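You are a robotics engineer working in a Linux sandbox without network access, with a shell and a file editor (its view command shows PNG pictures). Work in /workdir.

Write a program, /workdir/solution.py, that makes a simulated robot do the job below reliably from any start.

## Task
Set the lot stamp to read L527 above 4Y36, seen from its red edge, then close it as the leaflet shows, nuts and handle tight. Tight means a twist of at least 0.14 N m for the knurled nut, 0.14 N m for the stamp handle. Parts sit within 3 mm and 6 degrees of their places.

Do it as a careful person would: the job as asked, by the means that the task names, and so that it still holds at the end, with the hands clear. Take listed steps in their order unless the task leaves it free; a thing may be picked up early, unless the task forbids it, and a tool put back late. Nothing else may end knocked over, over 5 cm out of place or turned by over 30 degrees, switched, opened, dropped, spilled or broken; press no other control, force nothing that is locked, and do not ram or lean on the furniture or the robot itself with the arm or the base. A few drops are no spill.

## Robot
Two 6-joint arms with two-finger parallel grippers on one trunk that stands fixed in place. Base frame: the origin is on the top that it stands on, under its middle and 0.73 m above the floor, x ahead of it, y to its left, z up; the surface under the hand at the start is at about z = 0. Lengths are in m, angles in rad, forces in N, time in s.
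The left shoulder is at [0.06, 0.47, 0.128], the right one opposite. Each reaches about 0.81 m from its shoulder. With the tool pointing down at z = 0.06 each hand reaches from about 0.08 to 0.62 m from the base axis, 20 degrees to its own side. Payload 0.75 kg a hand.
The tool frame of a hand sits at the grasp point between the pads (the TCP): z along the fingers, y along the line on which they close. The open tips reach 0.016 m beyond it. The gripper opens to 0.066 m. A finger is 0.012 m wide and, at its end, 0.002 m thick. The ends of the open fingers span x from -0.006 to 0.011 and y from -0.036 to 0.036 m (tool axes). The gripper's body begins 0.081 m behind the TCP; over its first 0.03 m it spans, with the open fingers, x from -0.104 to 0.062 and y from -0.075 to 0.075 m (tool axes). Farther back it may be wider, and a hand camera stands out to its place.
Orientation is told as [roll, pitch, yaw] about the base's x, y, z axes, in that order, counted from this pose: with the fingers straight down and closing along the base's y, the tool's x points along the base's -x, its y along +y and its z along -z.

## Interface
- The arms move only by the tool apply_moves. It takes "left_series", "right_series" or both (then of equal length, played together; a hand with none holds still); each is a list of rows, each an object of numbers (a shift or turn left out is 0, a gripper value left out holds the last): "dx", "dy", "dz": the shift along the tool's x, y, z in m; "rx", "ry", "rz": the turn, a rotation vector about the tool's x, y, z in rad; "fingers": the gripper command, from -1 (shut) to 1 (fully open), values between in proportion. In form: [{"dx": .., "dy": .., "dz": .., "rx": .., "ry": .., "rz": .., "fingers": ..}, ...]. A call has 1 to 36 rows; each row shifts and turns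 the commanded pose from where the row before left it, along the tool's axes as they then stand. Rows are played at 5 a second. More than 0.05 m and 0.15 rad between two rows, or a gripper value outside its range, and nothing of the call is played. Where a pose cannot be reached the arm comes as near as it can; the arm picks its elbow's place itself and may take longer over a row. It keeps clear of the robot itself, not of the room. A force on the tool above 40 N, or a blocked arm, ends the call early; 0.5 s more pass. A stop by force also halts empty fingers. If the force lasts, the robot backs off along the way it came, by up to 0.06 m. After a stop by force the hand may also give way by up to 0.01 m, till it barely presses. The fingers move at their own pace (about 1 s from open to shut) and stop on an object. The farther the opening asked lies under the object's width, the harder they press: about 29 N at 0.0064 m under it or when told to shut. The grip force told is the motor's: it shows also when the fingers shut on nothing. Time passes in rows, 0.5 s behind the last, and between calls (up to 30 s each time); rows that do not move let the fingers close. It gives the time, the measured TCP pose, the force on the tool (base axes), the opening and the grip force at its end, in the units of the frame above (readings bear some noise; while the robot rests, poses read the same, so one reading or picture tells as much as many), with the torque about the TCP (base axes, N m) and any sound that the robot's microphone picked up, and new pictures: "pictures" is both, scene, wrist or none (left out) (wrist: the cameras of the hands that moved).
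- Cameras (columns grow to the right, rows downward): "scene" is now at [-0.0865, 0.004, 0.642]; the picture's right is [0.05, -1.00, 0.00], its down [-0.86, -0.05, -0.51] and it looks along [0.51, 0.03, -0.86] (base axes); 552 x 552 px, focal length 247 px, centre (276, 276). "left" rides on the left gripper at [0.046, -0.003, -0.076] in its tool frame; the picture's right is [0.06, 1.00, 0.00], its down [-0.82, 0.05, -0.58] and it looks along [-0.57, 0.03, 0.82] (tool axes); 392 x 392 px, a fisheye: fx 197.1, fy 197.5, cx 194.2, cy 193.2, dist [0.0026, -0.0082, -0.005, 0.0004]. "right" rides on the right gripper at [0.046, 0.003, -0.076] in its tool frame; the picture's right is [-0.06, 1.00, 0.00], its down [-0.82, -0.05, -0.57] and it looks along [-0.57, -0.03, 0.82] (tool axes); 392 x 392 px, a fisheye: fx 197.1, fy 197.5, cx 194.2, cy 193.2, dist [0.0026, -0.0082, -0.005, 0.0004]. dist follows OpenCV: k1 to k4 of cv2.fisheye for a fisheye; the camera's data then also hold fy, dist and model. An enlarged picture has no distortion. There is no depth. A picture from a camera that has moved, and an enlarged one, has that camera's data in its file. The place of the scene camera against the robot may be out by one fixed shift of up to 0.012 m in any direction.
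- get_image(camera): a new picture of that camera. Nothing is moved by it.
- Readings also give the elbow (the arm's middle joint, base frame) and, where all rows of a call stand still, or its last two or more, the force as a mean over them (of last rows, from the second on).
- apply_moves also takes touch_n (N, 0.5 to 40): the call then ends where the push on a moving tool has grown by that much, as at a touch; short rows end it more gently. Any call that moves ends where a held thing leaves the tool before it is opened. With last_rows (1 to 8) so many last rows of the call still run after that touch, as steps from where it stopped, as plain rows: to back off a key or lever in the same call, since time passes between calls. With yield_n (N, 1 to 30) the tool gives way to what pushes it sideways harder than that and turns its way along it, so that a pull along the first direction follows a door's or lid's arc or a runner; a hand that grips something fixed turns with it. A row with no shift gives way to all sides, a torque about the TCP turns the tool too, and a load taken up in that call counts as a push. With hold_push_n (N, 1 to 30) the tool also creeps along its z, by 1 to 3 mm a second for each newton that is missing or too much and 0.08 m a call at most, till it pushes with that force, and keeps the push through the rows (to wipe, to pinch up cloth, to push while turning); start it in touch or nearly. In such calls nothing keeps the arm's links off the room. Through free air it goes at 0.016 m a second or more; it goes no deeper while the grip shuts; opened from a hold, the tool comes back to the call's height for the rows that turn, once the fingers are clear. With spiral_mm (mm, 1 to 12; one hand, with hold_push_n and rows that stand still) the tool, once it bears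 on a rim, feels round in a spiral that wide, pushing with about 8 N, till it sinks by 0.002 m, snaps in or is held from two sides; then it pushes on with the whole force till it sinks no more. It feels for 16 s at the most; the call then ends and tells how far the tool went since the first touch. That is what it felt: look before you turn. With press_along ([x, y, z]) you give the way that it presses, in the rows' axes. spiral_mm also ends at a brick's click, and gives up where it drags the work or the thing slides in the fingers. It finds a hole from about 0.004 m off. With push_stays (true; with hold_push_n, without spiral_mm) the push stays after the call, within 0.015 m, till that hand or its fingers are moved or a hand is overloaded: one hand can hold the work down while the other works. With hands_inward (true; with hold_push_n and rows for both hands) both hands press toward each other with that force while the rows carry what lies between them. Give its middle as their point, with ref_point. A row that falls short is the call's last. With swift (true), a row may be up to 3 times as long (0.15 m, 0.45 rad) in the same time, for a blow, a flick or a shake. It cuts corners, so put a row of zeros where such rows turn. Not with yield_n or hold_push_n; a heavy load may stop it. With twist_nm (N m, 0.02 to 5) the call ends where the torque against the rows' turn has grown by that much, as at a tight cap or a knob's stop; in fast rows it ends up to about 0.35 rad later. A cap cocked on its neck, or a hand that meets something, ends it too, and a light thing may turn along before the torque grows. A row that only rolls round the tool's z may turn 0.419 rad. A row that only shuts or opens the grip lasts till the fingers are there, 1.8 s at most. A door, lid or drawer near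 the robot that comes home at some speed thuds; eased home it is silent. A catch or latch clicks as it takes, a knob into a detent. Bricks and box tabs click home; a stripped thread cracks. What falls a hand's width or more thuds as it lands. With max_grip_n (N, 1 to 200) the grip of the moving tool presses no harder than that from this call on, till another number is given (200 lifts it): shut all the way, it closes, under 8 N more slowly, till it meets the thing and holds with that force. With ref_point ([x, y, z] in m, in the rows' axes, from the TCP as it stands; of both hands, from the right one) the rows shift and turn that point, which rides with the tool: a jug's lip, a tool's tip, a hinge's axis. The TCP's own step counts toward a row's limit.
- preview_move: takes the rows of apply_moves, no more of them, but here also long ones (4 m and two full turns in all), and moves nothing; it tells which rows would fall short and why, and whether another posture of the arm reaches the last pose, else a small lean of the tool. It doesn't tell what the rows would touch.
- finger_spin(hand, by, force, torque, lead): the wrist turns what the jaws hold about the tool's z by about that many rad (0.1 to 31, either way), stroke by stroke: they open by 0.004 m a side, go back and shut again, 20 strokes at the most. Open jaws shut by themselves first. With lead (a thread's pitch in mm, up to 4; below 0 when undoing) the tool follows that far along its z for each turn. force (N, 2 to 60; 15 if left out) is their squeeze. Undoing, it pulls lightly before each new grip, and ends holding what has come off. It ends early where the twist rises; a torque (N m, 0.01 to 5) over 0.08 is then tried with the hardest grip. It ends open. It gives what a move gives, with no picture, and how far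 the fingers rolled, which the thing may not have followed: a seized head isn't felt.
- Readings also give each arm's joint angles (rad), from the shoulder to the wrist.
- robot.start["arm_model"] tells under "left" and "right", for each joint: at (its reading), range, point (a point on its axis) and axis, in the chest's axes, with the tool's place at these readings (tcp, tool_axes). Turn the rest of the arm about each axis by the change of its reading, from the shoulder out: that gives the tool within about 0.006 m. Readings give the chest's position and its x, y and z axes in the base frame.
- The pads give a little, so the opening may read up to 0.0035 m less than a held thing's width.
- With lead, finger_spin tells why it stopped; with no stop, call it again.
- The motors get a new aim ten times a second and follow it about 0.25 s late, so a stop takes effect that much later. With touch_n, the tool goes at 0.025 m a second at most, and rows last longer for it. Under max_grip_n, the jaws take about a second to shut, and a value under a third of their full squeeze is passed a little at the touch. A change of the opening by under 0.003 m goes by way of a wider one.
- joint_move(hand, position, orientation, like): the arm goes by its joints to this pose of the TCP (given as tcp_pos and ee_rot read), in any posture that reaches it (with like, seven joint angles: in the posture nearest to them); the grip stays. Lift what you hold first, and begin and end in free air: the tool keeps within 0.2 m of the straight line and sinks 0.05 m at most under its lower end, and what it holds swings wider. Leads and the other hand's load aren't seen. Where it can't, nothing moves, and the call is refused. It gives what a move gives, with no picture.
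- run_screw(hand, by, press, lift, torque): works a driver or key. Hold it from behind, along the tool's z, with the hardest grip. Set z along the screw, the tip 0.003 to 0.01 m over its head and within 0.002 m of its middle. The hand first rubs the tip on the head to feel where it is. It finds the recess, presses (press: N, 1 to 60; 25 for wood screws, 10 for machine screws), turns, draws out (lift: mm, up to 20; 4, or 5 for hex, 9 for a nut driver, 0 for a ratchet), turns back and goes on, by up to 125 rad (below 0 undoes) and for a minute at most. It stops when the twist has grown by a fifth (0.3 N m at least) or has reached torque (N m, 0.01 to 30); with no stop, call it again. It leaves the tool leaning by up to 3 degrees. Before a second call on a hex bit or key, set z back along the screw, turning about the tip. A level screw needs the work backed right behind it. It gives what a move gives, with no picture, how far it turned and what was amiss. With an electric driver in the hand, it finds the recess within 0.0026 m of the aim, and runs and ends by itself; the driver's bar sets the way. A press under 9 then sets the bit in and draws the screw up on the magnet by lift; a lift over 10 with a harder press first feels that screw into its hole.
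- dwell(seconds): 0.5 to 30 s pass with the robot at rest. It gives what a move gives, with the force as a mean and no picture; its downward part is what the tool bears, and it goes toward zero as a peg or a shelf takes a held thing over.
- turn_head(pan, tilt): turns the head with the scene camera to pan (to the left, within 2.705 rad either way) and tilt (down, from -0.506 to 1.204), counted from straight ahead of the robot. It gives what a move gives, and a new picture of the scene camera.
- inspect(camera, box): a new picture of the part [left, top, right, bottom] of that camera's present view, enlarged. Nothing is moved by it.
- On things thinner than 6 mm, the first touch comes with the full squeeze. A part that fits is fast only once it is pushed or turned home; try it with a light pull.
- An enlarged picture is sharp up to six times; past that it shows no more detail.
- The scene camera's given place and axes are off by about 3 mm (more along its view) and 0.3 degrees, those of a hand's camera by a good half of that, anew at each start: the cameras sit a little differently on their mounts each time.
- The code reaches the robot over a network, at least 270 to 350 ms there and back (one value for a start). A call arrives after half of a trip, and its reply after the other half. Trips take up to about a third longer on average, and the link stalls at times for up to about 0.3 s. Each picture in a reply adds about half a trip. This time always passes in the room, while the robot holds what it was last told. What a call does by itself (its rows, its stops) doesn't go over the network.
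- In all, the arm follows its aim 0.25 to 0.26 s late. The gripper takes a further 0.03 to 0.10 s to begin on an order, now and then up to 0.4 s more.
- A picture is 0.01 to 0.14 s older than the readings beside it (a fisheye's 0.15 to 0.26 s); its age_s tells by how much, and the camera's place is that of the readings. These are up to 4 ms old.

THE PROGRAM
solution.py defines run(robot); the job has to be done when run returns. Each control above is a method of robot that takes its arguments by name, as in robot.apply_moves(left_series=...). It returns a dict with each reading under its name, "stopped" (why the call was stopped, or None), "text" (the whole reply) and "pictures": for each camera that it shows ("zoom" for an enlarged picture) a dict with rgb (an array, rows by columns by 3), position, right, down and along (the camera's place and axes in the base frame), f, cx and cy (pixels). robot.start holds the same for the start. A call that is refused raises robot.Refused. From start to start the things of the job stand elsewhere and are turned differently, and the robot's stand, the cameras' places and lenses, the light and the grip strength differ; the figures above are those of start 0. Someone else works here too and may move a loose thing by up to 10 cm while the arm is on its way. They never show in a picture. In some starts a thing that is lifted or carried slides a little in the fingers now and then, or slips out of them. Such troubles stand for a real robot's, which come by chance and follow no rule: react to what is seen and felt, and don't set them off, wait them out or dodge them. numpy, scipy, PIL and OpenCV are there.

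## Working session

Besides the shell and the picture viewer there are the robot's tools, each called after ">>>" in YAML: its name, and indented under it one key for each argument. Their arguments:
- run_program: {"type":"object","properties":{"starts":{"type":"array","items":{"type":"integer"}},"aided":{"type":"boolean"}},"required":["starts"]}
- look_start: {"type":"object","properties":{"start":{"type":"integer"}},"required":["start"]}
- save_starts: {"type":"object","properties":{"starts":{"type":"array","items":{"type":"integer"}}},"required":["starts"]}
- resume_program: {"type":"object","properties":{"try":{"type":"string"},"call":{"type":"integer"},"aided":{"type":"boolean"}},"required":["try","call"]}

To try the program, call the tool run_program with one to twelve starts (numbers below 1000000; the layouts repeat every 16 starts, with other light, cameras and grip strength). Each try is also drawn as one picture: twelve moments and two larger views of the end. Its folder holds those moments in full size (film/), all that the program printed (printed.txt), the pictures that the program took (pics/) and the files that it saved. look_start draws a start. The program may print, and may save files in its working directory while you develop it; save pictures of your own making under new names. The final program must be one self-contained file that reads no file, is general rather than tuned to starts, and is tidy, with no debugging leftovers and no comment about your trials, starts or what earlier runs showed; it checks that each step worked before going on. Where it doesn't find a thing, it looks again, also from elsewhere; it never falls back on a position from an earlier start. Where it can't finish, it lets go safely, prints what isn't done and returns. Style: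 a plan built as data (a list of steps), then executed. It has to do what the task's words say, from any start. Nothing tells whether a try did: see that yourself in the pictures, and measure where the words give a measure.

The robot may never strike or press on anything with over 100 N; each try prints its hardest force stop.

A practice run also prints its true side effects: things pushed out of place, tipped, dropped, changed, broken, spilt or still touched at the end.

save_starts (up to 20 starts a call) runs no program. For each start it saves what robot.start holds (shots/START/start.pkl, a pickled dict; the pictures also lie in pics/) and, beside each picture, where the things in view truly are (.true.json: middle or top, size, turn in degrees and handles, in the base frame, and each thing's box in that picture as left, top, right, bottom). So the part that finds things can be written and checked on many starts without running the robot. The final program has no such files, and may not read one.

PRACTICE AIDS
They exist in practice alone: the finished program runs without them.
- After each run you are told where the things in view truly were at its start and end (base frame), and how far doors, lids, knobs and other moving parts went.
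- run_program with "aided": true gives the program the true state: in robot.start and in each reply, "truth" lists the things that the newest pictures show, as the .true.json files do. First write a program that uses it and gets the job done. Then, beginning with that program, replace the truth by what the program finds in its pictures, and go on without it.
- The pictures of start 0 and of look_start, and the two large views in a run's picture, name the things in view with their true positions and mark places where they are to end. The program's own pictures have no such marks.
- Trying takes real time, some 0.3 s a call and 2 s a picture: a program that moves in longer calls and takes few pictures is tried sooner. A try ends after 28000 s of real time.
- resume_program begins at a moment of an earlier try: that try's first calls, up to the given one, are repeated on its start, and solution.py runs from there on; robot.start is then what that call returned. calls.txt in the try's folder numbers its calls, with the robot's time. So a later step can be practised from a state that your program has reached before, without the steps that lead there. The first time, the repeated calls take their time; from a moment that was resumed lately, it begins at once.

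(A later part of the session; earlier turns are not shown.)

```bash
cd /workdir; ls; ls runs | tail -15; wc src/*; cat mk.sh; cat src/a_geom.py src/b_shapes.py
```

```text
__pycache__
dev
mk.sh
mont.py
pics
runs
shots
solution.py
src
src_bak1
src_bak2
src_bak3
start0
tab.py
019_start91
019_start92
019_start93
019_start94
020_start100
020_start102
020_start103
020_start104
020_start105
020_start106
020_start108
020_start109
020_start110
020_start111
020_start96
   84   225  1768 src/a_geom.py
  151  1162  8324 src/b_shapes.py
  173  1063  8820 src/c_view.py
  287  1616 14022 src/d_arm.py
  175  1053  8292 src/e_bench.py
  120   772  6681 src/e_signs.py
  186  1156 10154 src/f_survey.py
  435  2688 22612 src/g_hand.py
  107   788  6314 src/h_route.py
  256  1314 11841 src/i_job.py
 1974 11837 98828 total
#!/bin/sh
cd /workdir; cat src/*.py "$@" > solution.py; python3 -m py_compile solution.py; date
import collections
import contextlib
import functools
import itertools

import cv2
import numpy as np
from scipy import ndimage
from scipy.optimize import least_squares
from scipy.spatial import cKDTree
from scipy.spatial.transform import Rotation

MM = 0.001
DEG = np.pi / 180
X, Y, Z = np.eye(3)


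# ---------------------------------------------------------------- poses

def pose(position=(0, 0, 0), axes=None):
    T = np.eye(4)
    T[:3, 3] = position
    if axes is not None:
        T[:3, :3] = axes
    return T


def rot(vector):
    return cv2.Rodrigues(np.asarray(vector, float))[0]


def rotvec(axes):
    return Rotation.from_matrix(axes[:3, :3]).as_rotvec()


def inv(T):
    return pose(-T[:3, :3].T @ T[:3, 3], T[:3, :3].T)


def carry(T, points):
    return np.asarray(points) @ T[:3, :3].T + T[:3, 3]


def norm(vector):
    return np.linalg.norm(vector, axis=-1)


def unit(vector):
    return vector / np.maximum(norm(vector), 1e-12)[..., None]


def wrap(angle):
    return (angle + np.pi) % (2 * np.pi) - np.pi


def nudged(T, change):
    """T shifted and turned about its own origin by a six-vector in the outer axes."""
    return pose(T[:3, 3] + change[:3], rot(change[3:]) @ T[:3, :3])


def gap(T, start):
    """The six-vector that nudges start into T."""
    return np.r_[T[:3, 3] - start[:3, 3], rotvec(T[:3, :3] @ start[:3, :3].T)]


def raised(T, height):
    return pose(height * Z) @ T


def yaw_of(T):
    return np.arctan2(T[1, 0], T[0, 0])


def flat(position, yaw):
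    return pose(position, rot(yaw * Z))


def angle_between(a, b):
    return np.arctan2(norm(np.cross(a, b)), a @ b)


def swing(a, b):
    """The shortest turn that takes direction a to direction b."""
    return rot(unit(np.cross(a, b)) * angle_between(a, b))


# ---------------------------------------------------------------- shapes of the parts

class Shape:
    """A rigid body of boxes, box-shaped cuts and turned profiles, given in millimetres."""

    RAY = np.r_[0.3, 0.7, 1.2, 2, 3, 4, np.arange(5.5, 30, 2), np.arange(31, 75, 4)] * MM

    def __init__(self, boxes=(), cuts=(), turned=(), bores=(), spacing=2.0):
        self.spacing = spacing * MM
        self.boxes = [np.array(b, float) * MM for b in boxes]
        self.cuts = [np.array(b, float) * MM for b in cuts]
        self.turned = [(np.array(at, float) * MM, np.array(rz, float) * MM) for at, rz in turned]
        edges = [edge for box in self.boxes + self.cuts for edge in self.box_edges(box)]
        edges += [self.ring(at, r, z) for at, profile in self.turned for r, z in profile]
        edges += [self.ring(np.array(at) * MM, r * MM, z * MM) for at, r, z in bores]
        self.points, self.tangents = (np.concatenate(part) for part in zip(*edges))
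        self.low, self.high = self.points.min(0), self.points.max(0)
        self.middle = (self.low + self.high) / 2
        self.corners = np.array(list(itertools.product(*zip(self.low, self.high))))

    def line(self, a, b):
        count = max(1, round(norm(b - a) / self.spacing))
        share = (np.arange(count)[:, None] + 0.5) / count
        return a + share * (b - a), np.tile(unit(b - a), (count, 1))

    def ring(self, at, radius, z):
        count = max(12, round(2 * np.pi * radius / self.spacing))
        angle = np.arange(count)[:, None] * 2 * np.pi / count
        return (np.r_[at, z] + radius * (np.cos(angle) * X + np.sin(angle) * Y),
                np.cos(angle) * Y - np.sin(angle) * X)

    def box_edges(self, box):
        corners = np.array(list(itertools.product(*box.T)))
        return [self.line(a, b) for a, b in itertools.combinations(corners, 2)
                if np.count_nonzero(a != b) == 1]

    def solid(self, points, margin=-0.02 * MM):
        x, y, z = np.moveaxis(points, -1, 0)

        def within(box, extra):
            (x0, y0, z0), (x1, y1, z1) = box[0] - extra, box[1] + extra
            return (x > x0) & (x < x1) & (y > y0) & (y < y1) & (z > z0) & (z < z1)

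        inside = np.zeros(x.shape, bool)
        for box in self.boxes:
            inside |= within(box, margin)
        for cut in self.cuts:
            inside &= ~within(cut, np.array([-margin, -margin, 1]))
        for at, profile in self.turned:
            radius = np.interp(z, profile[:, 1], profile[:, 0])
            inside |= ((np.hypot(x - at[0], y - at[1]) < radius + margin)
                       & (z > profile[0, 1] - margin) & (z < profile[-1, 1] + margin))
        return inside

    def hides(self, points, eye, margin=-0.02 * MM):
        """Whether the body stands between each of some points and the eye."""
        toward = unit(eye - points) + 1e-12
        entry = np.minimum((self.low - MM - points) / toward, (self.high + MM - points) / toward).max(1).clip(0, 1)
        rays = points[:, None] + (entry[:, None] + self.RAY)[..., None] * toward[:, None]
        near = np.all((rays > self.low - 3 * MM) & (rays < self.high + 3 * MM), axis=-1)
        near[near] = self.solid(rays[near], margin)
        return near.any(1)

    def outline(self, eye):
        """Points and tangents of the edges and rims that show from eye."""
        edges = [(self.points, self.tangents)]
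        for at, profile in self.turned:
            toward = eye[:2] - at
            for (r0, z0), (r1, z1) in zip(profile, profile[1:]):
                cosine = (r0 + (r1 - r0) / (z1 - z0) * (eye[2] - z0)) / max(norm(toward), 1e-9)
                for side in (-1, 1) if abs(cosine) < 1 else ():
                    angle = np.arctan2(toward[1], toward[0]) + side * np.arccos(cosine)
                    out = np.cos(angle) * X + np.sin(angle) * Y
                    edges.append(self.line(np.r_[at, z0] + r0 * out, np.r_[at, z1] + r1 * out))
        points, tangents = (np.concatenate(part) for part in zip(*edges))
        shown = ~self.hides(points, eye)
        return points[shown], tangents[shown]

    def distance(self, points):
        """How far points lie outside the body, with cuts and waists taken as filled."""
        excesses = [np.abs(points - box.mean(0)) - np.ptp(box, axis=0) / 2 for box in self.boxes]
        for at, profile in self.turned:
            bottom, top = profile[[0, -1], 1]
            excesses.append(np.c_[norm(points[:, :2] - at) - profile[:, 0].max(),
                                  np.abs(points[:, 2] - (top + bottom) / 2) - (top - bottom) / 2])
        return np.min([norm(np.maximum(e, 0)) + np.minimum(e.max(1), 0) for e in excesses], axis=0)


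class Lines(Shape):
    """Edges that always show, given as chains of corners."""

    def __init__(self, chains, spacing):
        self.spacing = spacing * MM
        edges = [self.line(a, b) for chain in chains for a, b in zip(chain, chain[1:])]
        self.points, self.tangents = (np.concatenate(part) for part in zip(*edges))
        self.middle = self.points.mean(0)

    def outline(self, eye):
        return self.points, self.tangents


class Fingers(Lines):
    """The two fingers at one opening, in the tool's axes: their silhouette and their cross-sections."""

    RIM = np.array([(15.1, 16.2, -15), (9.3, 1.7, 16), (9.3, 0, 16), (-0.8, 0, 16), (-11.4, 2.9, -15)]) * MM
    SECTIONS = np.array([(-81, -25, 25, 6, 33), (-56, -25, 34, 5, 33), (-42, -21, 22, 5, 29),
                         (16, -0.8, 9.3, 0, 1.7)]) * MM

    def __init__(self, opening):
        self.opening = opening
        super().__init__(self.pair(self.RIM), spacing=2)

    def pair(self, points):
        return [(points + self.opening / 2 * Y) * [1, side, 1] for side in (-1, 1)]

    def skin(self, heights):
        """Points round each finger at the given heights in millimetres."""
        points = []
        for z in np.array(heights) * MM:
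            x0, x1, y0, y1 = (np.interp(z, self.SECTIONS[:, 0], side) for side in self.SECTIONS.T[1:])
            points += [(x, y, z) for x in np.linspace(x0, x1, 2 + int((x1 - x0) / 0.009)) for y in (y0, y1)]
        return self.pair(np.array(points))


POCKETS = [(x, y) for y in (22, -22) for x in (-34.5, -11.5, 11.5, 34.5)]
STUDS = [(-62, 0), (62, 0)]
STUD = Shape(turned=[((0, 0), [(3, 0), (3, 12), (2.1, 13)])], spacing=0.8)
FRAME = Shape(boxes=[[(-76, -43, 4), (76, 43, 13)], [(-76, -45.9, 4), (76, -43, 13)]],
              cuts=[[(x - 7.65, y - 9.65, 4), (x + 7.65, y + 9.65, 13)] for x, y in POCKETS],
              turned=[(at, [(3, 13), (3, 46), (2.1, 47)]) for at in STUDS], spacing=3)
TYPE = Shape(boxes=[[(-9, -11, 13), (9, 11, 28)], [(-7, -9, 3), (7, 9, 13)]], spacing=1.6)
PLATE = Shape(boxes=[[(-76, -40, 1), (76, 40, 6)]], bores=[(at, 3.7, 6) for at in STUDS], spacing=3,
              turned=[((0, 0), [(13, 6), (13, 20)]), ((0, 0), [(4, 20), (4, 31), (3, 32)])])
NUT = Shape(turned=[((0, 0), [(7, 0), (7, 3)]), ((0, 0), [(11, 3), (11, 13)])],
            bores=[((0, 0), 3.3, z) for z in (0, 13)], spacing=1.6)
COLLAR_ON_TOP = Shape(turned=[((0, 0), [(7, 13), (7, 16)])], spacing=1)
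HANDLE = Shape(turned=[((0, 0), [(14, 0), (14, 15), (10.5, 25), (19, 34), (19, 49), (11, 58)])], spacing=2.5)
BOARD = Shape(boxes=[[(-145, -135, 0), (145, 135, 8)]], spacing=8)
RAILS = Shape(boxes=[[(x - 16.5, -115, 8), (x + 16.5, 115, 14)] for x in (-85, 0, 85)], spacing=8)
LEAFLET = Shape(boxes=[[(0, -210, 0), (110, 210, 297)]], spacing=50)
LEAFLET_LEAN = pose(axes=rot(27 * DEG * Y))
LEAFLET_FOOT = Lines([carry(LEAFLET_LEAN, [(0, -0.21, 0.08), (0, -0.21, 0), (0, 0.21, 0), (0, 0.21, 0.08)])], spacing=8)
WALL = Shape(boxes=[[(0, -900, 0), (100, 900, 900)], [(-150, -900, 420), (0, 900, 900)]], spacing=500)
MAST = Shape(boxes=[[(-75, -30, 0), (30, 30, 600)]], turned=[((0, 0), [(56, 0), (56, 50)])], spacing=20)
ARM_BASE = Shape(turned=[((0, 0), [(110, 0), (110, 8)]), ((0, 0), [(68, 8), (68, 165)])], spacing=20)
ARM_FOOT = np.array([(103.5, 20, 6), (103.5, -39, 6), (103.5, -39, 0), (43.5, -99, 0), (-41.5, -99, 0),
                     (-75, -65.5, 0)]) * MM
PALM = Shape(boxes=[[(-22, -72, -108), (25, 72, -81)], [(-22, -24, -108), (62, 24, -78)], [(0, -72, -108), (1, 72, -81)],
                    [(-112, -24, -150), (-22, 24, -94)], [(-28, -38, -225), (35, 38, -108)]], spacing=14)
```

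```bash
cd /workdir; cat src/d_arm.py
```

```text
# ---------------------------------------------------------------- the arms

DOWN = np.diag([-1.0, 1.0, -1.0])
FULL_OPENING, MOST_ROWS = 0.066, 36


class Setback(Exception):
    """A step did not go as meant; it can be tried again after a fresh look."""


def pointing(position, yaw, lean=(0, 0, 0)):
    return pose(position, rot(lean) @ rot(yaw * Z) @ DOWN)


def read_pose(position, angles):
    return pose(position, Rotation.from_euler("xyz", angles).as_matrix() @ DOWN)


class Linkage:
    """The kinematics of one arm, from the model that the robot gives of itself."""

    JOINTS = [0, 1, 3, 4, 5, 6]

    def __init__(self, model, chest):
        self.axes = unit(np.array(model["axis"])[self.JOINTS])
        self.points = np.array(model["point"])[self.JOINTS] + chest
        self.limits = np.array(model["range"])[self.JOINTS]
        self.tool = pose(model["tcp"] + chest, Rotation.from_matrix(np.array(model["tool_axes"]).T).as_matrix())
        self.tool, self.points, self.axes = self.chain(-np.array(model["at"])[self.JOINTS])
        self.shoulder, elbow, wrist = self.points[[1, 2, 4]]
        self.upper, self.fore = elbow - self.shoulder, wrist - elbow
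        self.wrist = carry(inv(self.tool), wrist)

    def chain(self, q):
        T, points, axes = np.eye(4), [], []
        for angle, point, axis in zip(q, self.points, self.axes):
            points.append(carry(T, point))
            axes.append(T[:3, :3] @ axis)
            turn = rot(angle * axis)
            T = T @ pose(point - turn @ point, turn)
        return T @ self.tool, np.array(points), np.array(axes)

    def forward(self, q):
        return self.chain(q)[0]

    def jacobian(self, q, point=None):
        T, points, axes = self.chain(q)
        return np.hstack([np.cross(axes, (T[:3, 3] if point is None else point) - points), axes]).T

    def slack(self, T):
        """How much farther the wrist could be stretched from the shoulder."""
        return norm(self.upper) + norm(self.fore) - norm(carry(T, self.wrist) - self.shoulder)

    def rough(self, T):
        """The elbow-up joint angles for a tool pose, in closed form."""
        x, y, z = carry(T, self.wrist) - self.shoulder
        a, b, span = norm(self.upper), norm(self.fore), norm([x, y, z])
        rise = np.arctan2(z, np.hypot(x, y))
        upper = rise + np.arccos(np.clip((a * a + span * span - b * b) / (2 * a * span), -1, 1))
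        fore = rise - np.arccos(np.clip((b * b + span * span - a * a) / (2 * b * span), -1, 1))
        q = np.zeros(6)
        q[0] = np.arctan2(y, x) * np.sign(self.axes[0, 2])
        q[1] = np.arctan2(self.upper[2], self.upper[0]) - upper
        q[2] = np.arctan2(self.fore[2], self.fore[0]) - fore - q[1]
        along = unit(self.fore)
        basis = np.stack([along, Y, np.cross(along, Y)], axis=1)
        arm = rot(q[0] * self.axes[0]) @ rot((q[1] + q[2]) * Y)
        hand = basis.T @ arm.T @ T[:3, :3] @ self.tool[:3, :3].T @ basis
        q[3] = np.arctan2(hand[1, 0], -hand[2, 0]) * np.sign(self.axes[3] @ along)
        q[4] = np.arccos(np.clip(hand[0, 0], -1, 1))
        q[5] = np.arctan2(hand[0, 1], hand[0, 2]) * np.sign(self.axes[5] @ along)
        return q

    def inverse(self, T):
        q = self.rough(T)
        for _ in range(2):
            jacobian = self.jacobian(q)
            q += np.linalg.solve(jacobian.T @ jacobian + 1e-5 * np.eye(6), jacobian.T @ gap(T, self.forward(q)))
        return q


class Arm:
    """One arm with its camera. Poses are true ones: the readings mended by the calibration."""

    SAG = np.array([0, 50.5, 23, 30, 25, 0]) * 1e-3           # of each joint, for a metre of lever
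    FRICTION = np.array([2.4, 4.9, 7, 2.2, 3.3, 3.1]) * 1e-3  # by how much it trails its command,
    DRAG = np.array([0, 0.63, 0, 0, 0, 0])                    # and by which share of its sag more
    burden = 0                                                # the sag that a load adds

    def __init__(self, robot, name):
        self.robot, self.name = robot, name
        start = robot.start
        self.links = Linkage(start["arm_model"][name], np.array(start["chest position"]))
        self.offsets = np.zeros(6)
        self.take(start)
        self.command = self.reading
        self.lens = start["pictures"][name]
        self.read_mount = self.seen_mount = self.mount = inv(self.reading) @ camera_pose(self.lens)
        self.mount_doubt = 1.5 * MM

    def take(self, reply):
        def value(key):
            return np.array(reply[f"{self.name}_{key}"])

        self.reply = reply
        self.reading = read_pose(value("tcp_pos"), value("ee_rot"))
        self.opening, self.twist = float(value("gripper_width")), -value("wrist_torque") @ self.reading[:3, 2]
        self.q = self.links.inverse(self.reading)

    @property
    def tool(self):
        return self.links.forward(self.q + self.offsets)

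    def joints_for(self, T):
        return self.links.inverse(T) - self.offsets

    def lead(self, q, direction):
        """By how much the joints' command has to lead them, as they go in some direction."""
        lever = -self.links.jacobian(q, carry(self.links.forward(q), self.links.wrist / 2))[2]
        sag = (self.SAG + self.burden) * lever
        return direction * (self.FRICTION + self.DRAG * sag) - sag

    def clears_base(self, q):
        """Whether the hand keeps as far from the arm's own base as the robot demands."""
        T = self.links.forward(q)
        outward = (T[:3, 3] - self.links.shoulder) * [1, 1, 0]
        lean = -np.arcsin(T[:3, 2] @ unit(outward))
        return norm(outward) > np.interp(abs(q[5]), [0, 0.5, 1], [0.14, 0.168, 0.178]) - 0.045 * lean

    def reaches(self, T, margin=1.0):
        q = self.links.rough(T) - self.offsets
        low, high = self.links.limits.T
        close_in = norm((T[:3, 3] - self.links.shoulder)[:2]) < 0.25
        return (self.links.slack(T) > 0.012 * margin and abs(q[3]) < 2.2 and q[4] > 0.25
                and np.all((q > low + 0.1 * margin) & (q < high - 0.1 * margin))
                and (not close_in or self.clears_base(q) and self.clears_base(q + self.offsets)))

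    def send(self, commands, opening=None, rest=0):
        """Play commanded poses as rows, which the robot takes to four decimals, then rest for some rows."""
        rows, aims = [], [self.command]
        for target in commands:
            start, way = aims[-1], gap(target, aims[-1])
            count = int(max(norm(way[:3]) / 0.048, norm(way[3:]) / 0.145)) + 1
            for i in range(count):
                row = gap(inv(aims[-1]) @ nudged(start, way * (i + 1) / count), np.eye(4)).round(4)
                rows.append(dict(zip(("dx", "dy", "dz", "rx", "ry", "rz"), row.tolist())))
                aims.append(aims[-1] @ nudged(np.eye(4), row))
        rows += [{} for _ in range(rest)]
        if opening is not None:
            rows[0]["fingers"] = float(np.clip(2 * opening / FULL_OPENING - 1, -1, 1))
        for i in range(0, len(rows), MOST_ROWS):
            self.take(self.robot.apply_moves(**{f"{self.name}_series": rows[i:i + MOST_ROWS]}))
            self.command = aims[:i + MOST_ROWS + 1][-1]
            trouble = self.trouble()
            if trouble:
                self.relax()
                raise Setback(f"the {self.name} arm {trouble}")

    def trouble(self):
        lag = gap(self.command, self.reading)
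        if self.reply["stopped"]:
            return str(self.reply["stopped"])
        if "out of reach" in self.reply["text"] or norm(lag[:3]) > 0.07 or norm(lag[3:]) > 0.5:
            return "fell short of its aim"
        return None

    def anchor(self, T):
        """Set the commanded pose outright; rows only count from it, and so let it drift."""
        position, angles = T[:3, 3].round(4), Rotation.from_matrix(T[:3, :3] @ DOWN).as_euler("xyz").round(3)
        with contextlib.suppress(self.robot.Refused):
            self.take(self.robot.joint_move(hand=self.name, position=position.tolist(), orientation=angles.tolist(),
                                            like=list(map(float, self.reply[f"{self.name}_joint angles"]))))
            self.command = self.reading if self.reply["stopped"] else read_pose(position, angles)

    def relax(self):
        """Have the arm hold itself where it is, whatever its command was."""
        self.command = self.reading
        self.anchor(self.links.forward(self.q + self.lead(self.q, 0)))

    def drive(self, postures, rest=1, opening=None):
        """Follow joint postures; a joint that need not move is left to its friction."""
        last, direction, commands = self.q, np.zeros(6), []
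        for q in postures:
            moving = np.abs(q - last) > 0.6e-3
            direction, last = np.where(moving, np.sign(q - last), direction), np.where(moving, q, last)
            commands.append(self.links.forward(last + self.lead(q, direction)))
        self.send(commands, opening, rest)

    def line(self, target, step=0.015, start=None):
        start = self.tool if start is None else start
        way = gap(target, start)
        count = int(max(norm(way[:3]) / step, norm(way[3:]) / 0.1)) + 1
        shares = np.r_[0.15, np.arange(1, count + 1)] / count
        return [nudged(start, way * share) for share in shares]

    def follow(self, poses, **options):
        self.drive([self.joints_for(T) for T in poses], **options)

    def go(self, target, step=0.015, **options):
        self.follow(self.line(target, step), **options)

    def settle(self, target, within=0.8 * MM, tries=3):
        for _ in range(tries):
            miss = gap(target, self.tool)
            if norm(miss[:2]) < within and abs(miss[2]) < 1.5 * within and norm(miss[3:]) < 0.7 * DEG:
                break
            self.follow([target])

    def trim(self, point, miss):
        """Shift a point of the tool a little sideways, and turn it, with the fine wrist joints alone."""
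        change, level = np.zeros(6), [0, 1, 5]
        change[3:] = np.linalg.solve(self.links.jacobian(self.q + self.offsets, point)[level, 3:], miss[level])
        before = self.q
        for share in (0.8, 1.8, 3):                # a joint may stick
            self.drive([before + share * change], rest=0)
            if np.abs(self.q - before)[3:].max() > 1.2e-3:
                break

    def set_fingers(self, opening):
        self.send([], opening=opening, rest=2)

    def zoom(self, points, margin=8):
        """An enlarged picture of this hand's camera that frames the given points."""
        local = carry(inv(self.tool @ self.mount), points)
        off_axis = np.minimum(np.arctan2(norm(local[:, :2]), local[:, 2]), 52 * DEG)
        pixels = [self.lens["cx"], self.lens["cy"]] + self.lens["f"] * unit(local[:, :2]) * off_axis[:, None]
        size = len(self.lens["rgb"])
        half = np.clip(np.ptp(pixels, axis=0).max() / 2 + margin, size / 10, 0.31 * size)
        middle = np.clip((pixels.min(0) + pixels.max(0)) / 2, 0.07 * size + half, 0.93 * size - half)
        box = [int(v) for v in np.r_[middle - half, middle + half]]
        return self.robot.inspect(camera=self.name, box=box)["pictures"]["zoom"]

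    def look(self, points, grain=0):
        """A view of some points without the fingers, blurred till detail of the size of grain is gone."""
        picture = self.zoom(points)
        camera = self.tool @ self.mount
        scale = picture["f"] / norm(points.mean(0) - camera[:3, 3])
        view = View(picture, camera, blur=max(1.0 if picture["f"] < 700 else 1.3, grain * scale))
        for finger in Fingers(self.opening).skin([16, -42]) + Fingers(self.opening).skin([-42, -50, -56, -65]):
            view.blank(carry(self.tool, finger), 3 + 0.004 * view.f)
        return view

    def find_fingers(self):
        """Tell from the fingers' silhouette where the camera sits on its mount."""
        fingers = Fingers(self.opening)
        view = View(self.zoom(carry(self.tool, fingers.points)), self.read_mount, blur=1.0)
        view.smooth = np.minimum(view.smooth, 110)
        spread = [2 * MM] * 3 + [1e-4] * 3
        starts = [pose(np.array(shift) * MM) for shift in itertools.product((-2, 2), repeat=3)]
        fit = max((refine(view, fingers, T, spread, reach=0.03 * view.f, prior=np.eye(4)) for T in starts),
                  key=lambda fit: fit.match)
        if fit.match > 0.6:
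            self.seen_mount = self.mount = inv(fit.pose) @ self.read_mount
            self.mount_doubt = 0.3 * MM
        return fit.match > 0.6

    def viewing(self, point, distance, yaw, lean, ahead):
        """The tool pose from which the camera has a point at that distance, ahead of straight below it."""
        T = pointing([0, 0, 0], yaw, lean)
        return pose(point - carry(T, self.mount[:3, 3] + distance * rot(-ahead * Y) @ Z)) @ T

    def bearing(self, point):
        x, y = point[:2] - self.links.shoulder[:2]
        return np.arctan2(y, x)

    def calibrate(self, sightings, prior, spread):
        """Find the joints' offsets and the camera's place from fits of one thing at rest; gives its pose."""
        doubt = np.r_[np.array([2, 2, 2, 3, 3, 4]) * DEG, [self.mount_doubt] * 3, [0.2 * DEG] * 3, spread]
        floor = np.diag([0.25 * MM] * 3 + [0.12 * DEG] * 3) ** 2
        seen = [(q, inv(camera) @ fit.pose,
                 np.linalg.cholesky(np.linalg.inv(np.linalg.inv(fit.information) + floor)).T)
                for q, camera, fit in sightings]

        def unpack(x):
            x = x * doubt
            return x[:6], nudged(np.eye(4), x[6:12]) @ self.seen_mount, nudged(prior, x[12:])

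        def misses(x):
            offsets, mount, T = unpack(x)
            return np.concatenate([x] + [weight @ gap(self.links.forward(q + offsets) @ mount @ local, T)
                                         for q, local, weight in seen])

        result = least_squares(misses, np.zeros(18), loss="soft_l1", f_scale=3, max_nfev=15)
        self.offsets, self.mount, T = unpack(result.x)
        return T, np.sqrt(np.mean(result.fun[18:] ** 2))
```

```bash
cd /workdir; head -c 29000 src/g_hand.py
```

```text
# ---------------------------------------------------------------- what one hand can do

FLEX = 0.4  # a blocked arm reads lower than it is, by this share of the way that it has left to go
PARKING = [(0.24, 0.58, 0.3), (0.02, 0.72, 0.32)]
SEARCH_PATTERN = [[(0, 0), (0, 0)], [(0, 0), (0.7, 0)], [(0, 0), (-0.7, 0)], [(0, 0.7), (0, -0.7)],
                  [(0.8, 0.8), (-0.8, -0.8)], [(0.8, -0.8), (-0.8, 0.8)], [(1.5, 0), (-1.5, 0)], [(0, 1.5), (0, -1.5)]]


class Hand(Arm):
    """An arm that knows the bench and what it holds; grip is the held thing's pose in the tool's axes."""

    def __init__(self, robot, name, bench):
        super().__init__(robot, name)
        self.bench = bench
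        self.held, self.grip = None, None
        self.idle_twists = [0.03]
        bench.robot_parts.append((ARM_BASE, pose(self.links.shoulder * [1, 1, 0])))

    @property
    def burden(self):
        return self.held.kind.burden if self.held else 0

    # -- getting about

    @staticmethod
    @functools.lru_cache(None)
    def hull(opening_mm):
        """Points on the hand, and the room that each of them should be left."""
        heights = [16, 12, 8, 4, 0, -5, -11, -18, -26, -34, -42, -56, -68]
        points = np.concatenate(Fingers(opening_mm * MM).skin(heights) + [PALM.points])
        return points, np.interp(points[:, 2], [-0.08, 0.016], [4 * MM, 1 * MM])

    def room_at(self, T, opening, skip=(), load=False):
        points, wanted = self.hull(round(opening / MM))
        if load and self.held:
            skin = carry(self.grip, self.held.kind.skin)
            points, wanted = np.r_[points, skin], np.r_[wanted, np.zeros(len(skin))]
        points = carry(T, points)
        return np.min(np.minimum(self.bench.room(points, (self.held, *skip)), points[:, 2]) - wanted)

    def lifted(self, T, floor):
        """T raised till the hand and its load are above a floor, and drawn in till it is in reach."""
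        points = self.hull(round(self.opening / MM))[0]
        if self.held:
            points = np.r_[points, carry(self.grip, self.held.kind.skin)]
        T = raised(T, max(0, floor - carry(T, points)[:, 2].min()))
        inward = rot(self.bearing(carry(T, self.links.wrist)) * Z) @ -X
        return pose(inward * 1.2 * max(0, 0.008 - self.links.slack(T))) @ T

    def arc(self, start, end, draw_in=0, ahead=0):
        """Poses that swing round the shoulder, bent in or ahead midway, with the wrist's joints turning evenly."""
        q0, q1 = self.links.rough(start), self.links.rough(end)
        polar = np.array([[norm((T[:3, 3] - self.links.shoulder)[:2]), self.bearing(T[:3, 3]), T[2, 3]]
                          for T in (start, end)])
        turn = np.abs(q1 - q0)
        length = norm(gap(end, start)[:3]) + draw_in + 2 * ahead
        count = int(max(length / 0.025, (turn[0] + turn[3:].max()) / 0.12)) + 2
        poses = []
        for share in np.interp(np.arange(1, count + 1), [0, 1, count - 1, count], [0, 0.4 / count, 1 - 0.4 / count, 1]):
            radius, bearing, z = polar[0] + share * (polar[1] - polar[0])
            bend = np.sin(np.pi * share) ** 0.5
            radius -= min(draw_in, max(0, radius - 0.25)) * bend
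            position = self.links.shoulder * [1, 1, 0] + radius * rot(bearing * Z) @ X + z * Z + ahead * bend * X
            poses.append(pose(position, self.links.forward(q0 + share * (q1 - q0))[:3, :3]))
        return poses

    def ways_to(self, target):
        start = self.tool
        if norm(gap(target, start)[:2]) < 0.03 and np.abs(self.joints_for(target) - self.q).max() < 0.7:
            yield self.line(target)
        under = np.array([T[:3, 3] for T in self.arc(start, target)])
        for extra, bend in itertools.product((0.015, 0.05, 0.12), [(0, 0), (0.08, 0), (0, 0.04), (0.18, 0), (0, 0.1)]):
            floor = self.bench.height_near(under, [self.held]) + extra
            up, over = self.lifted(start, floor), self.lifted(target, floor)
            across = [self.lifted(T, floor) for T in self.arc(up, over, *bend)]
            yield self.line(up, 0.02) + across + self.line(target, start=over)

    def travel(self, target, opening=None):
        """Go to a pose over whatever stands between."""
        self.anchor(self.command)
        widest = max(self.opening, opening or 0)
        wanted = min([8 * MM] + [self.room_at(T, widest, load=True) - MM for T in (self.tool, target)])
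        for poses in self.ways_to(target):
            if all(self.reaches(T, 0.1) and self.room_at(T, widest, load=True) > wanted for T in poses[2:]):
                return self.follow(poses, opening=opening, rest=2)
        raise Setback(f"the {self.name} hand found no free way")

    def park(self, place=PARKING[0]):
        position = np.array(place) * [1, np.sign(self.links.shoulder[1]), 1]
        if norm(self.tool[:3, 3] - position) > 0.04:
            self.travel(pointing(position, 0))

    # -- looking

    def viewpoint(self, point, distance, yaws=(0, 50, -50, 100, -100, 150, -150), lean=(0, 0, 0), floor=0, ahead=12):
        """The first free pose for looking down at a point; yaws and lean count from the arm's bearing."""
        bearing = self.bearing(point)
        for out, yaw in itertools.product((0, 10, 20, 30, -15, -30, 40), yaws):
            T = self.viewing(point, distance, bearing + yaw * DEG, rot(bearing * Z) @ (lean - out * DEG * Y), ahead * DEG)
            T = self.lifted(T, floor) if self.links.slack(T) > -0.02 else T
            if self.reaches(T, 0.5) and self.room_at(T, FULL_OPENING) > 0.02:
                return T
        return None

    def hover(self, thing, ahead=12):
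        T = self.viewpoint(thing.middle, 0.15 + 0.7 * thing.shape.high.max(), ahead=ahead)
        if T is None:
            raise Setback(f"the {self.name} hand cannot get over the {thing}")
        self.travel(T, opening=0.05)

    def look_round(self, shape, T, reach, grain=0):
        points = carry(T, shape.points[::5])
        return self.look(np.concatenate([points + reach * way for way in (X, -X, Y, -Y)]), grain)

    def hiding(self, thing):
        if self.held:
            self.held.pose = self.tool @ self.grip
        return self.bench.bodies_near(thing.middle, [thing])

    def make_out(self, thing):
        """What shows of a loose thing near where it is thought to be, resting in whichever way."""
        view = self.look_round(thing.shape, thing.pose, 0.022)
        spread = at_rest(4, 4 if thing.kind is PLATES else 1)
        found = []
        for z in thing.bottom + np.array([0, -7, 7, -14]) * MM:
            if not found or z > -4 * MM and found[-1].match < 1.7 * GOOD_MATCH[thing.shape]:
                pixel = view.project(thing.middle)
                found.append(recognise(view, thing.kind, pixel, z, 0.018, spread, self.hiding(thing)))
        return max(found, key=Thing.sureness)

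    def scout(self, thing):
        """Go over a loose thing, and tell afresh how it rests and which sign it bears."""
        for ahead in (17, 31, 3):
            self.hover(thing, ahead)
            seen = self.make_out(thing)
            in_glare = thing.kind is TYPES and seen.sign is None and abs(seen.pose[2, 2]) > 0.8
            if seen.sureness() > 1.2 * GOOD_MATCH[thing.shape] and not in_glare:
                break
        if seen.sureness() < 1.2 * GOOD_MATCH[thing.shape]:
            self.bench.blanks.append(thing.middle)
            raise Setback(f"the {thing} is not where it was")
        thing.pose, thing.sign, thing.seen_by = seen.pose, seen.sign, self
        self.bench.note(thing)

    def examine(self, thing, reach, turn, spread):
        """Measure a thing at rest that should be within reach and turn of where it was last seen."""
        view = self.look_round(thing.shape, thing.pose, reach)
        step = 1.5 * MM / norm(thing.shape.high - thing.shape.middle)
        count = 0 if thing.kind.round and abs(thing.pose[2, 2]) > 0.95 else int(turn / step)
        guesses = [pose(thing.middle, rot(k * step * Z)) @ pose(-thing.middle) @ thing.pose
                   for k in sorted(range(-count, count + 1), key=abs)]
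        fit = gauge(view, thing.shape, guesses, reach, spread, self.hiding(thing))
        if fit.match < GOOD_MATCH[thing.shape] or fit.count < 30:
            raise Setback(f"the {thing} is not where it was")
        thing.place(fit.pose)
        thing.seen_by = self

    def examine_stamp(self):
        bench = self.bench
        bench.move_stamp(bench.frame, flat(bench.frame.pose[:3, 3] * [1, 1, 0], yaw_of(bench.frame.pose)))
        self.examine(bench.cover, 0.01 if bench.cover.seen_by else 0.02, 7 * DEG, at_rest(2, 0.15))
        bench.move_stamp(bench.cover, bench.cover.pose)

    def examine_held(self):
        """Measure how the held thing sits in the fingers, in which it may have slid."""
        self.check_hold()
        kind = self.held.kind
        view = self.look_round(kind.shape, self.tool @ self.grip, 5 * MM, grain=0.24 * MM)
        spread = spread_in(self.tool, (2, 0.6, 2), kind.play)
        twists = (0, -2, 2, -4, 4, -7, 7, -10, 10) if kind is PLATES else (0,)
        slides = [self.tool @ pose(drop * MM * Z) @ self.grip @ flat([0, 0, 0], twist * DEG)
                  for twist in twists for drop in (0, 3, 6, -3)]
        fit = gauge(view, kind.shape, slides, 5 * MM, spread)
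        if fit.match < 0.8 * GOOD_MATCH[kind.shape]:
            raise Setback(f"the {self.held} sits badly in the fingers")
        self.grip = inv(self.tool) @ fit.pose

    # -- taking and leaving

    def holds(self):
        if self.held and self.opening < self.held.kind.span(self.grip) - 9 * MM:
            self.held = None
        return self.held is not None

    def check_hold(self):
        thing = self.held
        if not self.holds():
            raise Setback(f"the {thing} has left the fingers")

    def close_on(self, thing):
        """Shut the fingers. They square a type up, and their opening tells which of its sides they hold."""
        self.set_fingers(0)
        kind, grip = thing.kind, inv(self.tool) @ thing.pose
        if kind is TYPES:
            across = grip[:3, :3] @ np.rint(grip[1, :3])
            grip = pose(PAD, swing(unit(across), Y)) @ pose(-PAD) @ grip
            if thing.sign is None and abs(self.opening + PAD_GIVE - kind.span(grip)) > 2 * MM:
                grip = grip @ flat([0, 0, 0], 90 * DEG)
        if abs(self.opening + PAD_GIVE - kind.span(grip)) > 3 * MM:
            raise Setback(f"the fingers did not close squarely on the {thing}")
        grip[1, 3] -= carry(grip, kind.hold)[1]
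        self.held, self.grip = thing, grip

    def pick(self, thing, grip, side_room):
        """Take a thing so that it has the given pose in the tool's axes, and lift it clear."""
        span = thing.kind.span(grip)
        over = inv(grip) @ pose((carry(grip, thing.shape.points)[:, 2].min().clip(-0.015) - 0.026) * Z)
        self.travel(self.lifted(thing.pose @ over @ pose(-0.012 * Z), 0), opening=span + 2 * side_room)
        for reach, turn in (0.012 if thing.seen_by is self else 0.02, 12 * DEG), (0.004, 0):
            self.examine(thing, reach, turn, at_rest(3, 2 if thing.kind is PLATES else 0.5))
            self.go(thing.pose @ over, rest=2)
        self.settle(thing.pose @ over, within=0.2 * side_room, tries=2)
        target = thing.pose @ inv(grip)
        self.go(target, step=0.008)
        self.settle(target, within=0.8 * MM)
        if norm(gap(target, self.tool)[:3]) > 4 * MM:
            raise Setback(f"the fingers did not get round the {thing}")
        self.close_on(thing)
        self.rise(0.02)

    def rise(self, height):
        self.go(self.lifted(raised(self.tool, height), 0), step=0.008)

    def let_go(self):
        """Ease any push, open a little and draw back along the fingers."""
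        if self.held:
            self.held.place(self.tool @ self.grip)
        self.drive([self.q])
        self.held = None
        self.set_fingers(self.opening + 0.012)
        self.go(self.lifted(self.tool @ pose(-0.035 * Z), 0), step=0.008, rest=2)

    def set_down(self, T, look=True):
        self.travel(self.lifted(raised(T, 0.025) @ inv(self.grip), 0))
        if look:
            self.examine_held()
        self.go(raised(T, 0.007) @ inv(self.grip), step=0.008)
        self.go(raised(T, -0.003) @ inv(self.grip), step=0.003)
        self.check_hold()
        thing = self.held
        self.let_go()
        thing.place(T)
        thing.seen_by = self if thing.kind is not TYPES or thing.sign else None

    # -- fitting a held part into the stamp

    def vantage(self, seat):
        """The pose from which the camera sees a seat past the held part, leaning out if it is far."""
        kind = self.held.kind
        aside = 1.55 * kind.shape.high[:2].min()
        T = raised(seat, kind.lead_in + 0.018 + aside / 2) @ inv(self.grip)
        T = pose(-aside * unit(T[:3, 0] * [1, 1, 0])) @ T
        for _ in range(8):
            if self.links.slack(T) < 0.004:
                T = nudged(T, np.r_[0, 0, 0, rot(self.bearing(T[:3, 3]) * Z) @ -Y * 3 * DEG])
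        return self.lifted(T, 0)

    def sight(self, place):
        """Look past the held part at the stamp, and give the part's pose at its place."""
        self.check_hold()
        self.examine_stamp()
        self.examine_held()
        cover, seat = self.bench.cover, place.nearest(self.bench.frame, self.tool @ self.grip)
        shape, T, reach = (STUD, seat, 0.008) if place.kind is NUTS else (cover.shape, cover.pose, 0.022)
        self.send([], rest=1)
        view = self.look_round(shape, T, 0) if place.kind is PLATES else self.look_round(STUD, seat, reach)
        fit = measure(view, shape, [T], 2 * MM, spread_in(np.eye(3), (1, 1, 0.1), (0.1, 0.1, 0.2)),
                      self.hiding(cover) if shape is not STUD else [(NUT, self.tool @ self.grip)])
        return fit.pose @ inv(T) @ seat if fit.match > GOOD_MATCH[shape] and fit.count > 25 else seat

    def lowering(self, z):
        """The posture in which the shoulder alone has brought the held part's foot to some height."""
        foot = (self.tool @ self.grip)[:3, 3]
        return self.q + np.eye(6)[1] * (z - foot[2]) / self.links.jacobian(self.q + self.offsets, foot)[2, 1]

    def sinking(self, z):
        """The posture in which the shoulder and the wrist have brought the foot straight down to some height."""
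        foot, change = (self.tool @ self.grip)[:3, 3], np.zeros(6)
        ways, joints = [0, 1, 2, 5], [1, 3, 4, 5]
        jacobian = self.links.jacobian(self.q + self.offsets, foot)[np.ix_(ways, joints)]
        change[joints] = np.linalg.solve(jacobian, [0, 0, z - foot[2], 0])
        return self.q + change

    def aim(self, mouth):
        """Hold the part just over a pose, so that lowering it from the shoulder takes it there."""
        over = raised(mouth, 3.5 * MM) @ inv(self.grip)
        self.go(over, step=0.008)
        self.settle(over, within=1.2 * MM, tries=2)
        for _ in range(10):
            landing = self.links.forward(self.lowering(mouth[2, 3]) + self.offsets) @ self.grip
            miss = gap(mouth, landing)
            miss[5] *= not self.held.kind.round
            if not -2 * MM < gap(self.tool, over)[2] < 3.5 * MM:
                self.follow([over])
            elif norm(miss[:2]) > 0.35 * MM or abs(miss[5]) * self.held.shape.high[0] > 0.25 * MM:
                self.trim(landing[:3, 3], 0.8 * miss)
            else:
                break

    def push_home(self, seat):
        """Lower the part for as long as it gives way; tells whether it went in."""
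        kind = self.held.kind
        height, aimed, posture = kind.lead_in, kind.lead_in - 5 * MM, self.lowering
        while True:
            self.drive(np.linspace(self.q, posture(seat[2, 3] + aimed), 5)[1:])
            before, height = height, gap(self.tool @ self.grip, seat)[2]
            if not kind.thread + 1.5 * MM < height < before - 1.5 * MM:
                return height + FLEX * max(0, height - aimed) < (kind.lead_in + kind.thread) / 2
            aimed, posture = max(height - 7 * MM, kind.thread - 2 * MM), self.sinking

    def insert(self, place, seat):
        kind = place.kind
        for offsets in SEARCH_PATTERN:
            self.travel(self.vantage(seat))
            seat = self.sight(place)
            if not self.reaches(seat @ inv(self.grip), 0.3):
                raise Setback(f"the place of the {self.held} is out of reach")
            self.go(raised(seat, kind.lead_in + 0.01) @ inv(self.grip))
            for offset in offsets:
                self.aim(seat @ pose(np.r_[np.array(offset) * MM, kind.lead_in]))
                if self.push_home(seat):
                    return self.let_go()
                self.go(raised(self.tool, seat[2, 3] + kind.lead_in + 4 * MM - (self.tool @ self.grip)[2, 3]))
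        raise Setback(f"the {self.held} does not go in")

    def sits(self, thing, place):
        """Look whether a part is in its place, and bears the right sign the right way round."""
        seat = raised(place.nearest(self.bench.frame, thing.pose), thing.thread_left)
        view = self.look_round(thing.shape, seat, 0.006)
        fit = gauge(view, thing.shape, [seat, raised(seat, 0.008)], 0.005, at_rest(3, 1), self.hiding(thing))
        miss = gap(fit.pose, seat)
        if thing.kind is TYPES:
            score, sign, upright = read_sign(view, fit.pose)
            if score < LEGIBLE:
                sign, upright = thing.sign, thing.pose
            if sign != place.sign or norm(gap(upright, seat)[3:]) > 8 * DEG:
                return False
        return (fit.match > GOOD_MATCH[thing.shape] and norm(miss[:2]) < 4 * MM and miss[2] < 4 * MM
                and tilt_of(fit.pose) < 3 * DEG)

    # -- turning the nuts and the handle

    @property
    def roll(self):
        """How far the hand is turned clockwise from the arm's bearing."""
        return wrap(self.bearing(carry(self.tool, PAD)) - yaw_of(self.tool[:3, :3] @ DOWN))

    def upright(self, thing, roll, press=0):
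        """The tool's pose round a threaded part, at some roll of the wrist."""
        point = carry(thing.pose, thing.kind.hold) - press * Z
        return pointing(point, self.bearing(point) - roll) @ pose(-PAD)

    def rolls(self, thing):
        """The longest run of wrist rolls through which this hand can turn a part."""
        rolls = np.linspace(-2.6, 2.6, 41)
        poses = [self.upright(thing, roll) for roll in rolls]
        low = [other for other in self.bench.stamp if other is thing or other.kind is not HANDLES]
        runs, count = ndimage.label([self.reaches(T, 0.1) and self.room_at(T, 0.05, low) > 4 * MM for T in poses])
        return max((rolls[runs == i + 1] for i in range(count)), key=len, default=[])

    def reach_round(self, thing, roll):
        """Bring the open fingers from elsewhere to both sides of a threaded part."""
        self.travel(self.lifted(self.upright(thing, roll, -0.04), 0), opening=thing.kind.width[0] + 0.014)
        self.examine_stamp()
        self.track(thing, 0.008)
        self.go(self.upright(thing, roll), step=0.008, rest=2)

    def track(self, thing, reach):
        """Measure how high a threaded part stands, and whether the stamp has crept under it."""
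        before = thing.pose
        self.examine(thing, reach, 0, at_rest(3, 0.1))
        shift = gap(thing.pose, before)[:3]
        thing.seat = raised(thing.seat, shift[2])
        self.bench.move_stamp(thing, pose(shift) @ before)

    def regrip(self, thing, roll):
        if self.opening < thing.kind.width[0] + 0.005:
            self.drive([self.q])
            self.set_fingers(thing.kind.width[0] + 0.014)
            self.anchor(self.command)
            self.follow([self.upright(thing, back) for back in np.r_[np.arange(self.roll, roll, -0.14), roll]], rest=2)
        self.track(thing, 0.005)
        self.settle(self.upright(thing, roll), within=0.6 * MM)
        self.set_fingers(0)
        if abs(self.opening - thing.kind.width[0]) > 5 * MM:
            raise Setback(f"the fingers did not close on the {thing}")

    def stroke(self, thing, end, press=2.5 * MM):
        """Turn a gripped part to some roll, pressing the stamp to the bench."""
        start = self.roll
        rolls = np.linspace(start, end, 2 + int(abs(end - start) / 0.13))[1:]
        self.follow([self.upright(thing, roll, press) for roll in rolls], rest=3)
        sunk = (self.roll - start) * thing.kind.pitch
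        thing.thread_left -= sunk
        thing.pose, thing.seat = raised(thing.pose, -sunk), raised(thing.seat, -sunk)

    def wind(self, thing, end, twist):
        """Turn a gripped part toward some roll, gently near its seat; tells whether it took that much twist."""
        felt = [0] * 9
        while self.roll < end - 0.06 and len(felt) < 90:
            step = np.interp(felt[-1], [0.05, twist], [0.17, 0.05])
            if felt[-1] < 0.1:
                step = np.clip((thing.thread_left - 0.35 * MM) / thing.kind.pitch, step, 1.8)
            self.stroke(thing, min(self.roll + step, end), np.interp(max(felt), [0.08, 0.16], [2.5, 4]) * MM)
            if thing.thread_left > MM:
                self.idle_twists.append(self.twist)
            felt.append(self.twist - np.median(self.idle_twists).clip(0.03, 0.1))
            if min(felt[-2:]) > twist or np.median(felt[-9:]) > 0.8 * twist:
                return True
        return False

    def screw(self, thing, place, twist, short):
        """Turn a part down, stroke by stroke, till it takes some twist or is that far short of its seat."""
        kind, rolls = thing.kind, self.rolls(thing)
        self.reach_round(thing, rolls[0])
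        for _ in range(int(2 * kind.thread / kind.pitch / np.ptp(rolls))):
            self.regrip(thing, rolls[0])
            seen = thing.seat[2, 3] - place.position[2] * MM
            thing.thread_left = min(kind.thread, np.clip(thing.thread_left, seen - 1.6 * MM, seen + MM))
            tight = self.wind(thing, min(rolls[-1], rolls[0] + (thing.thread_left - short) / kind.pitch), twist)
            if tight and thing.thread_left > 1.5 * MM:
                self.stroke(thing, rolls[0])
            elif tight or thing.thread_left < short + 0.05 * MM:
                return self.let_go()
        raise Setback(f"the {thing} does not screw down")

    def unscrew(self, thing, angle):
        rolls = self.rolls(thing)
        start = min(max(self.roll, rolls[0] + angle), rolls[-1])
        self.reach_round(thing, start)
        self.regrip(thing, start)
        self.stroke(thing, max(rolls[0], start - angle))
        self.let_go()
```

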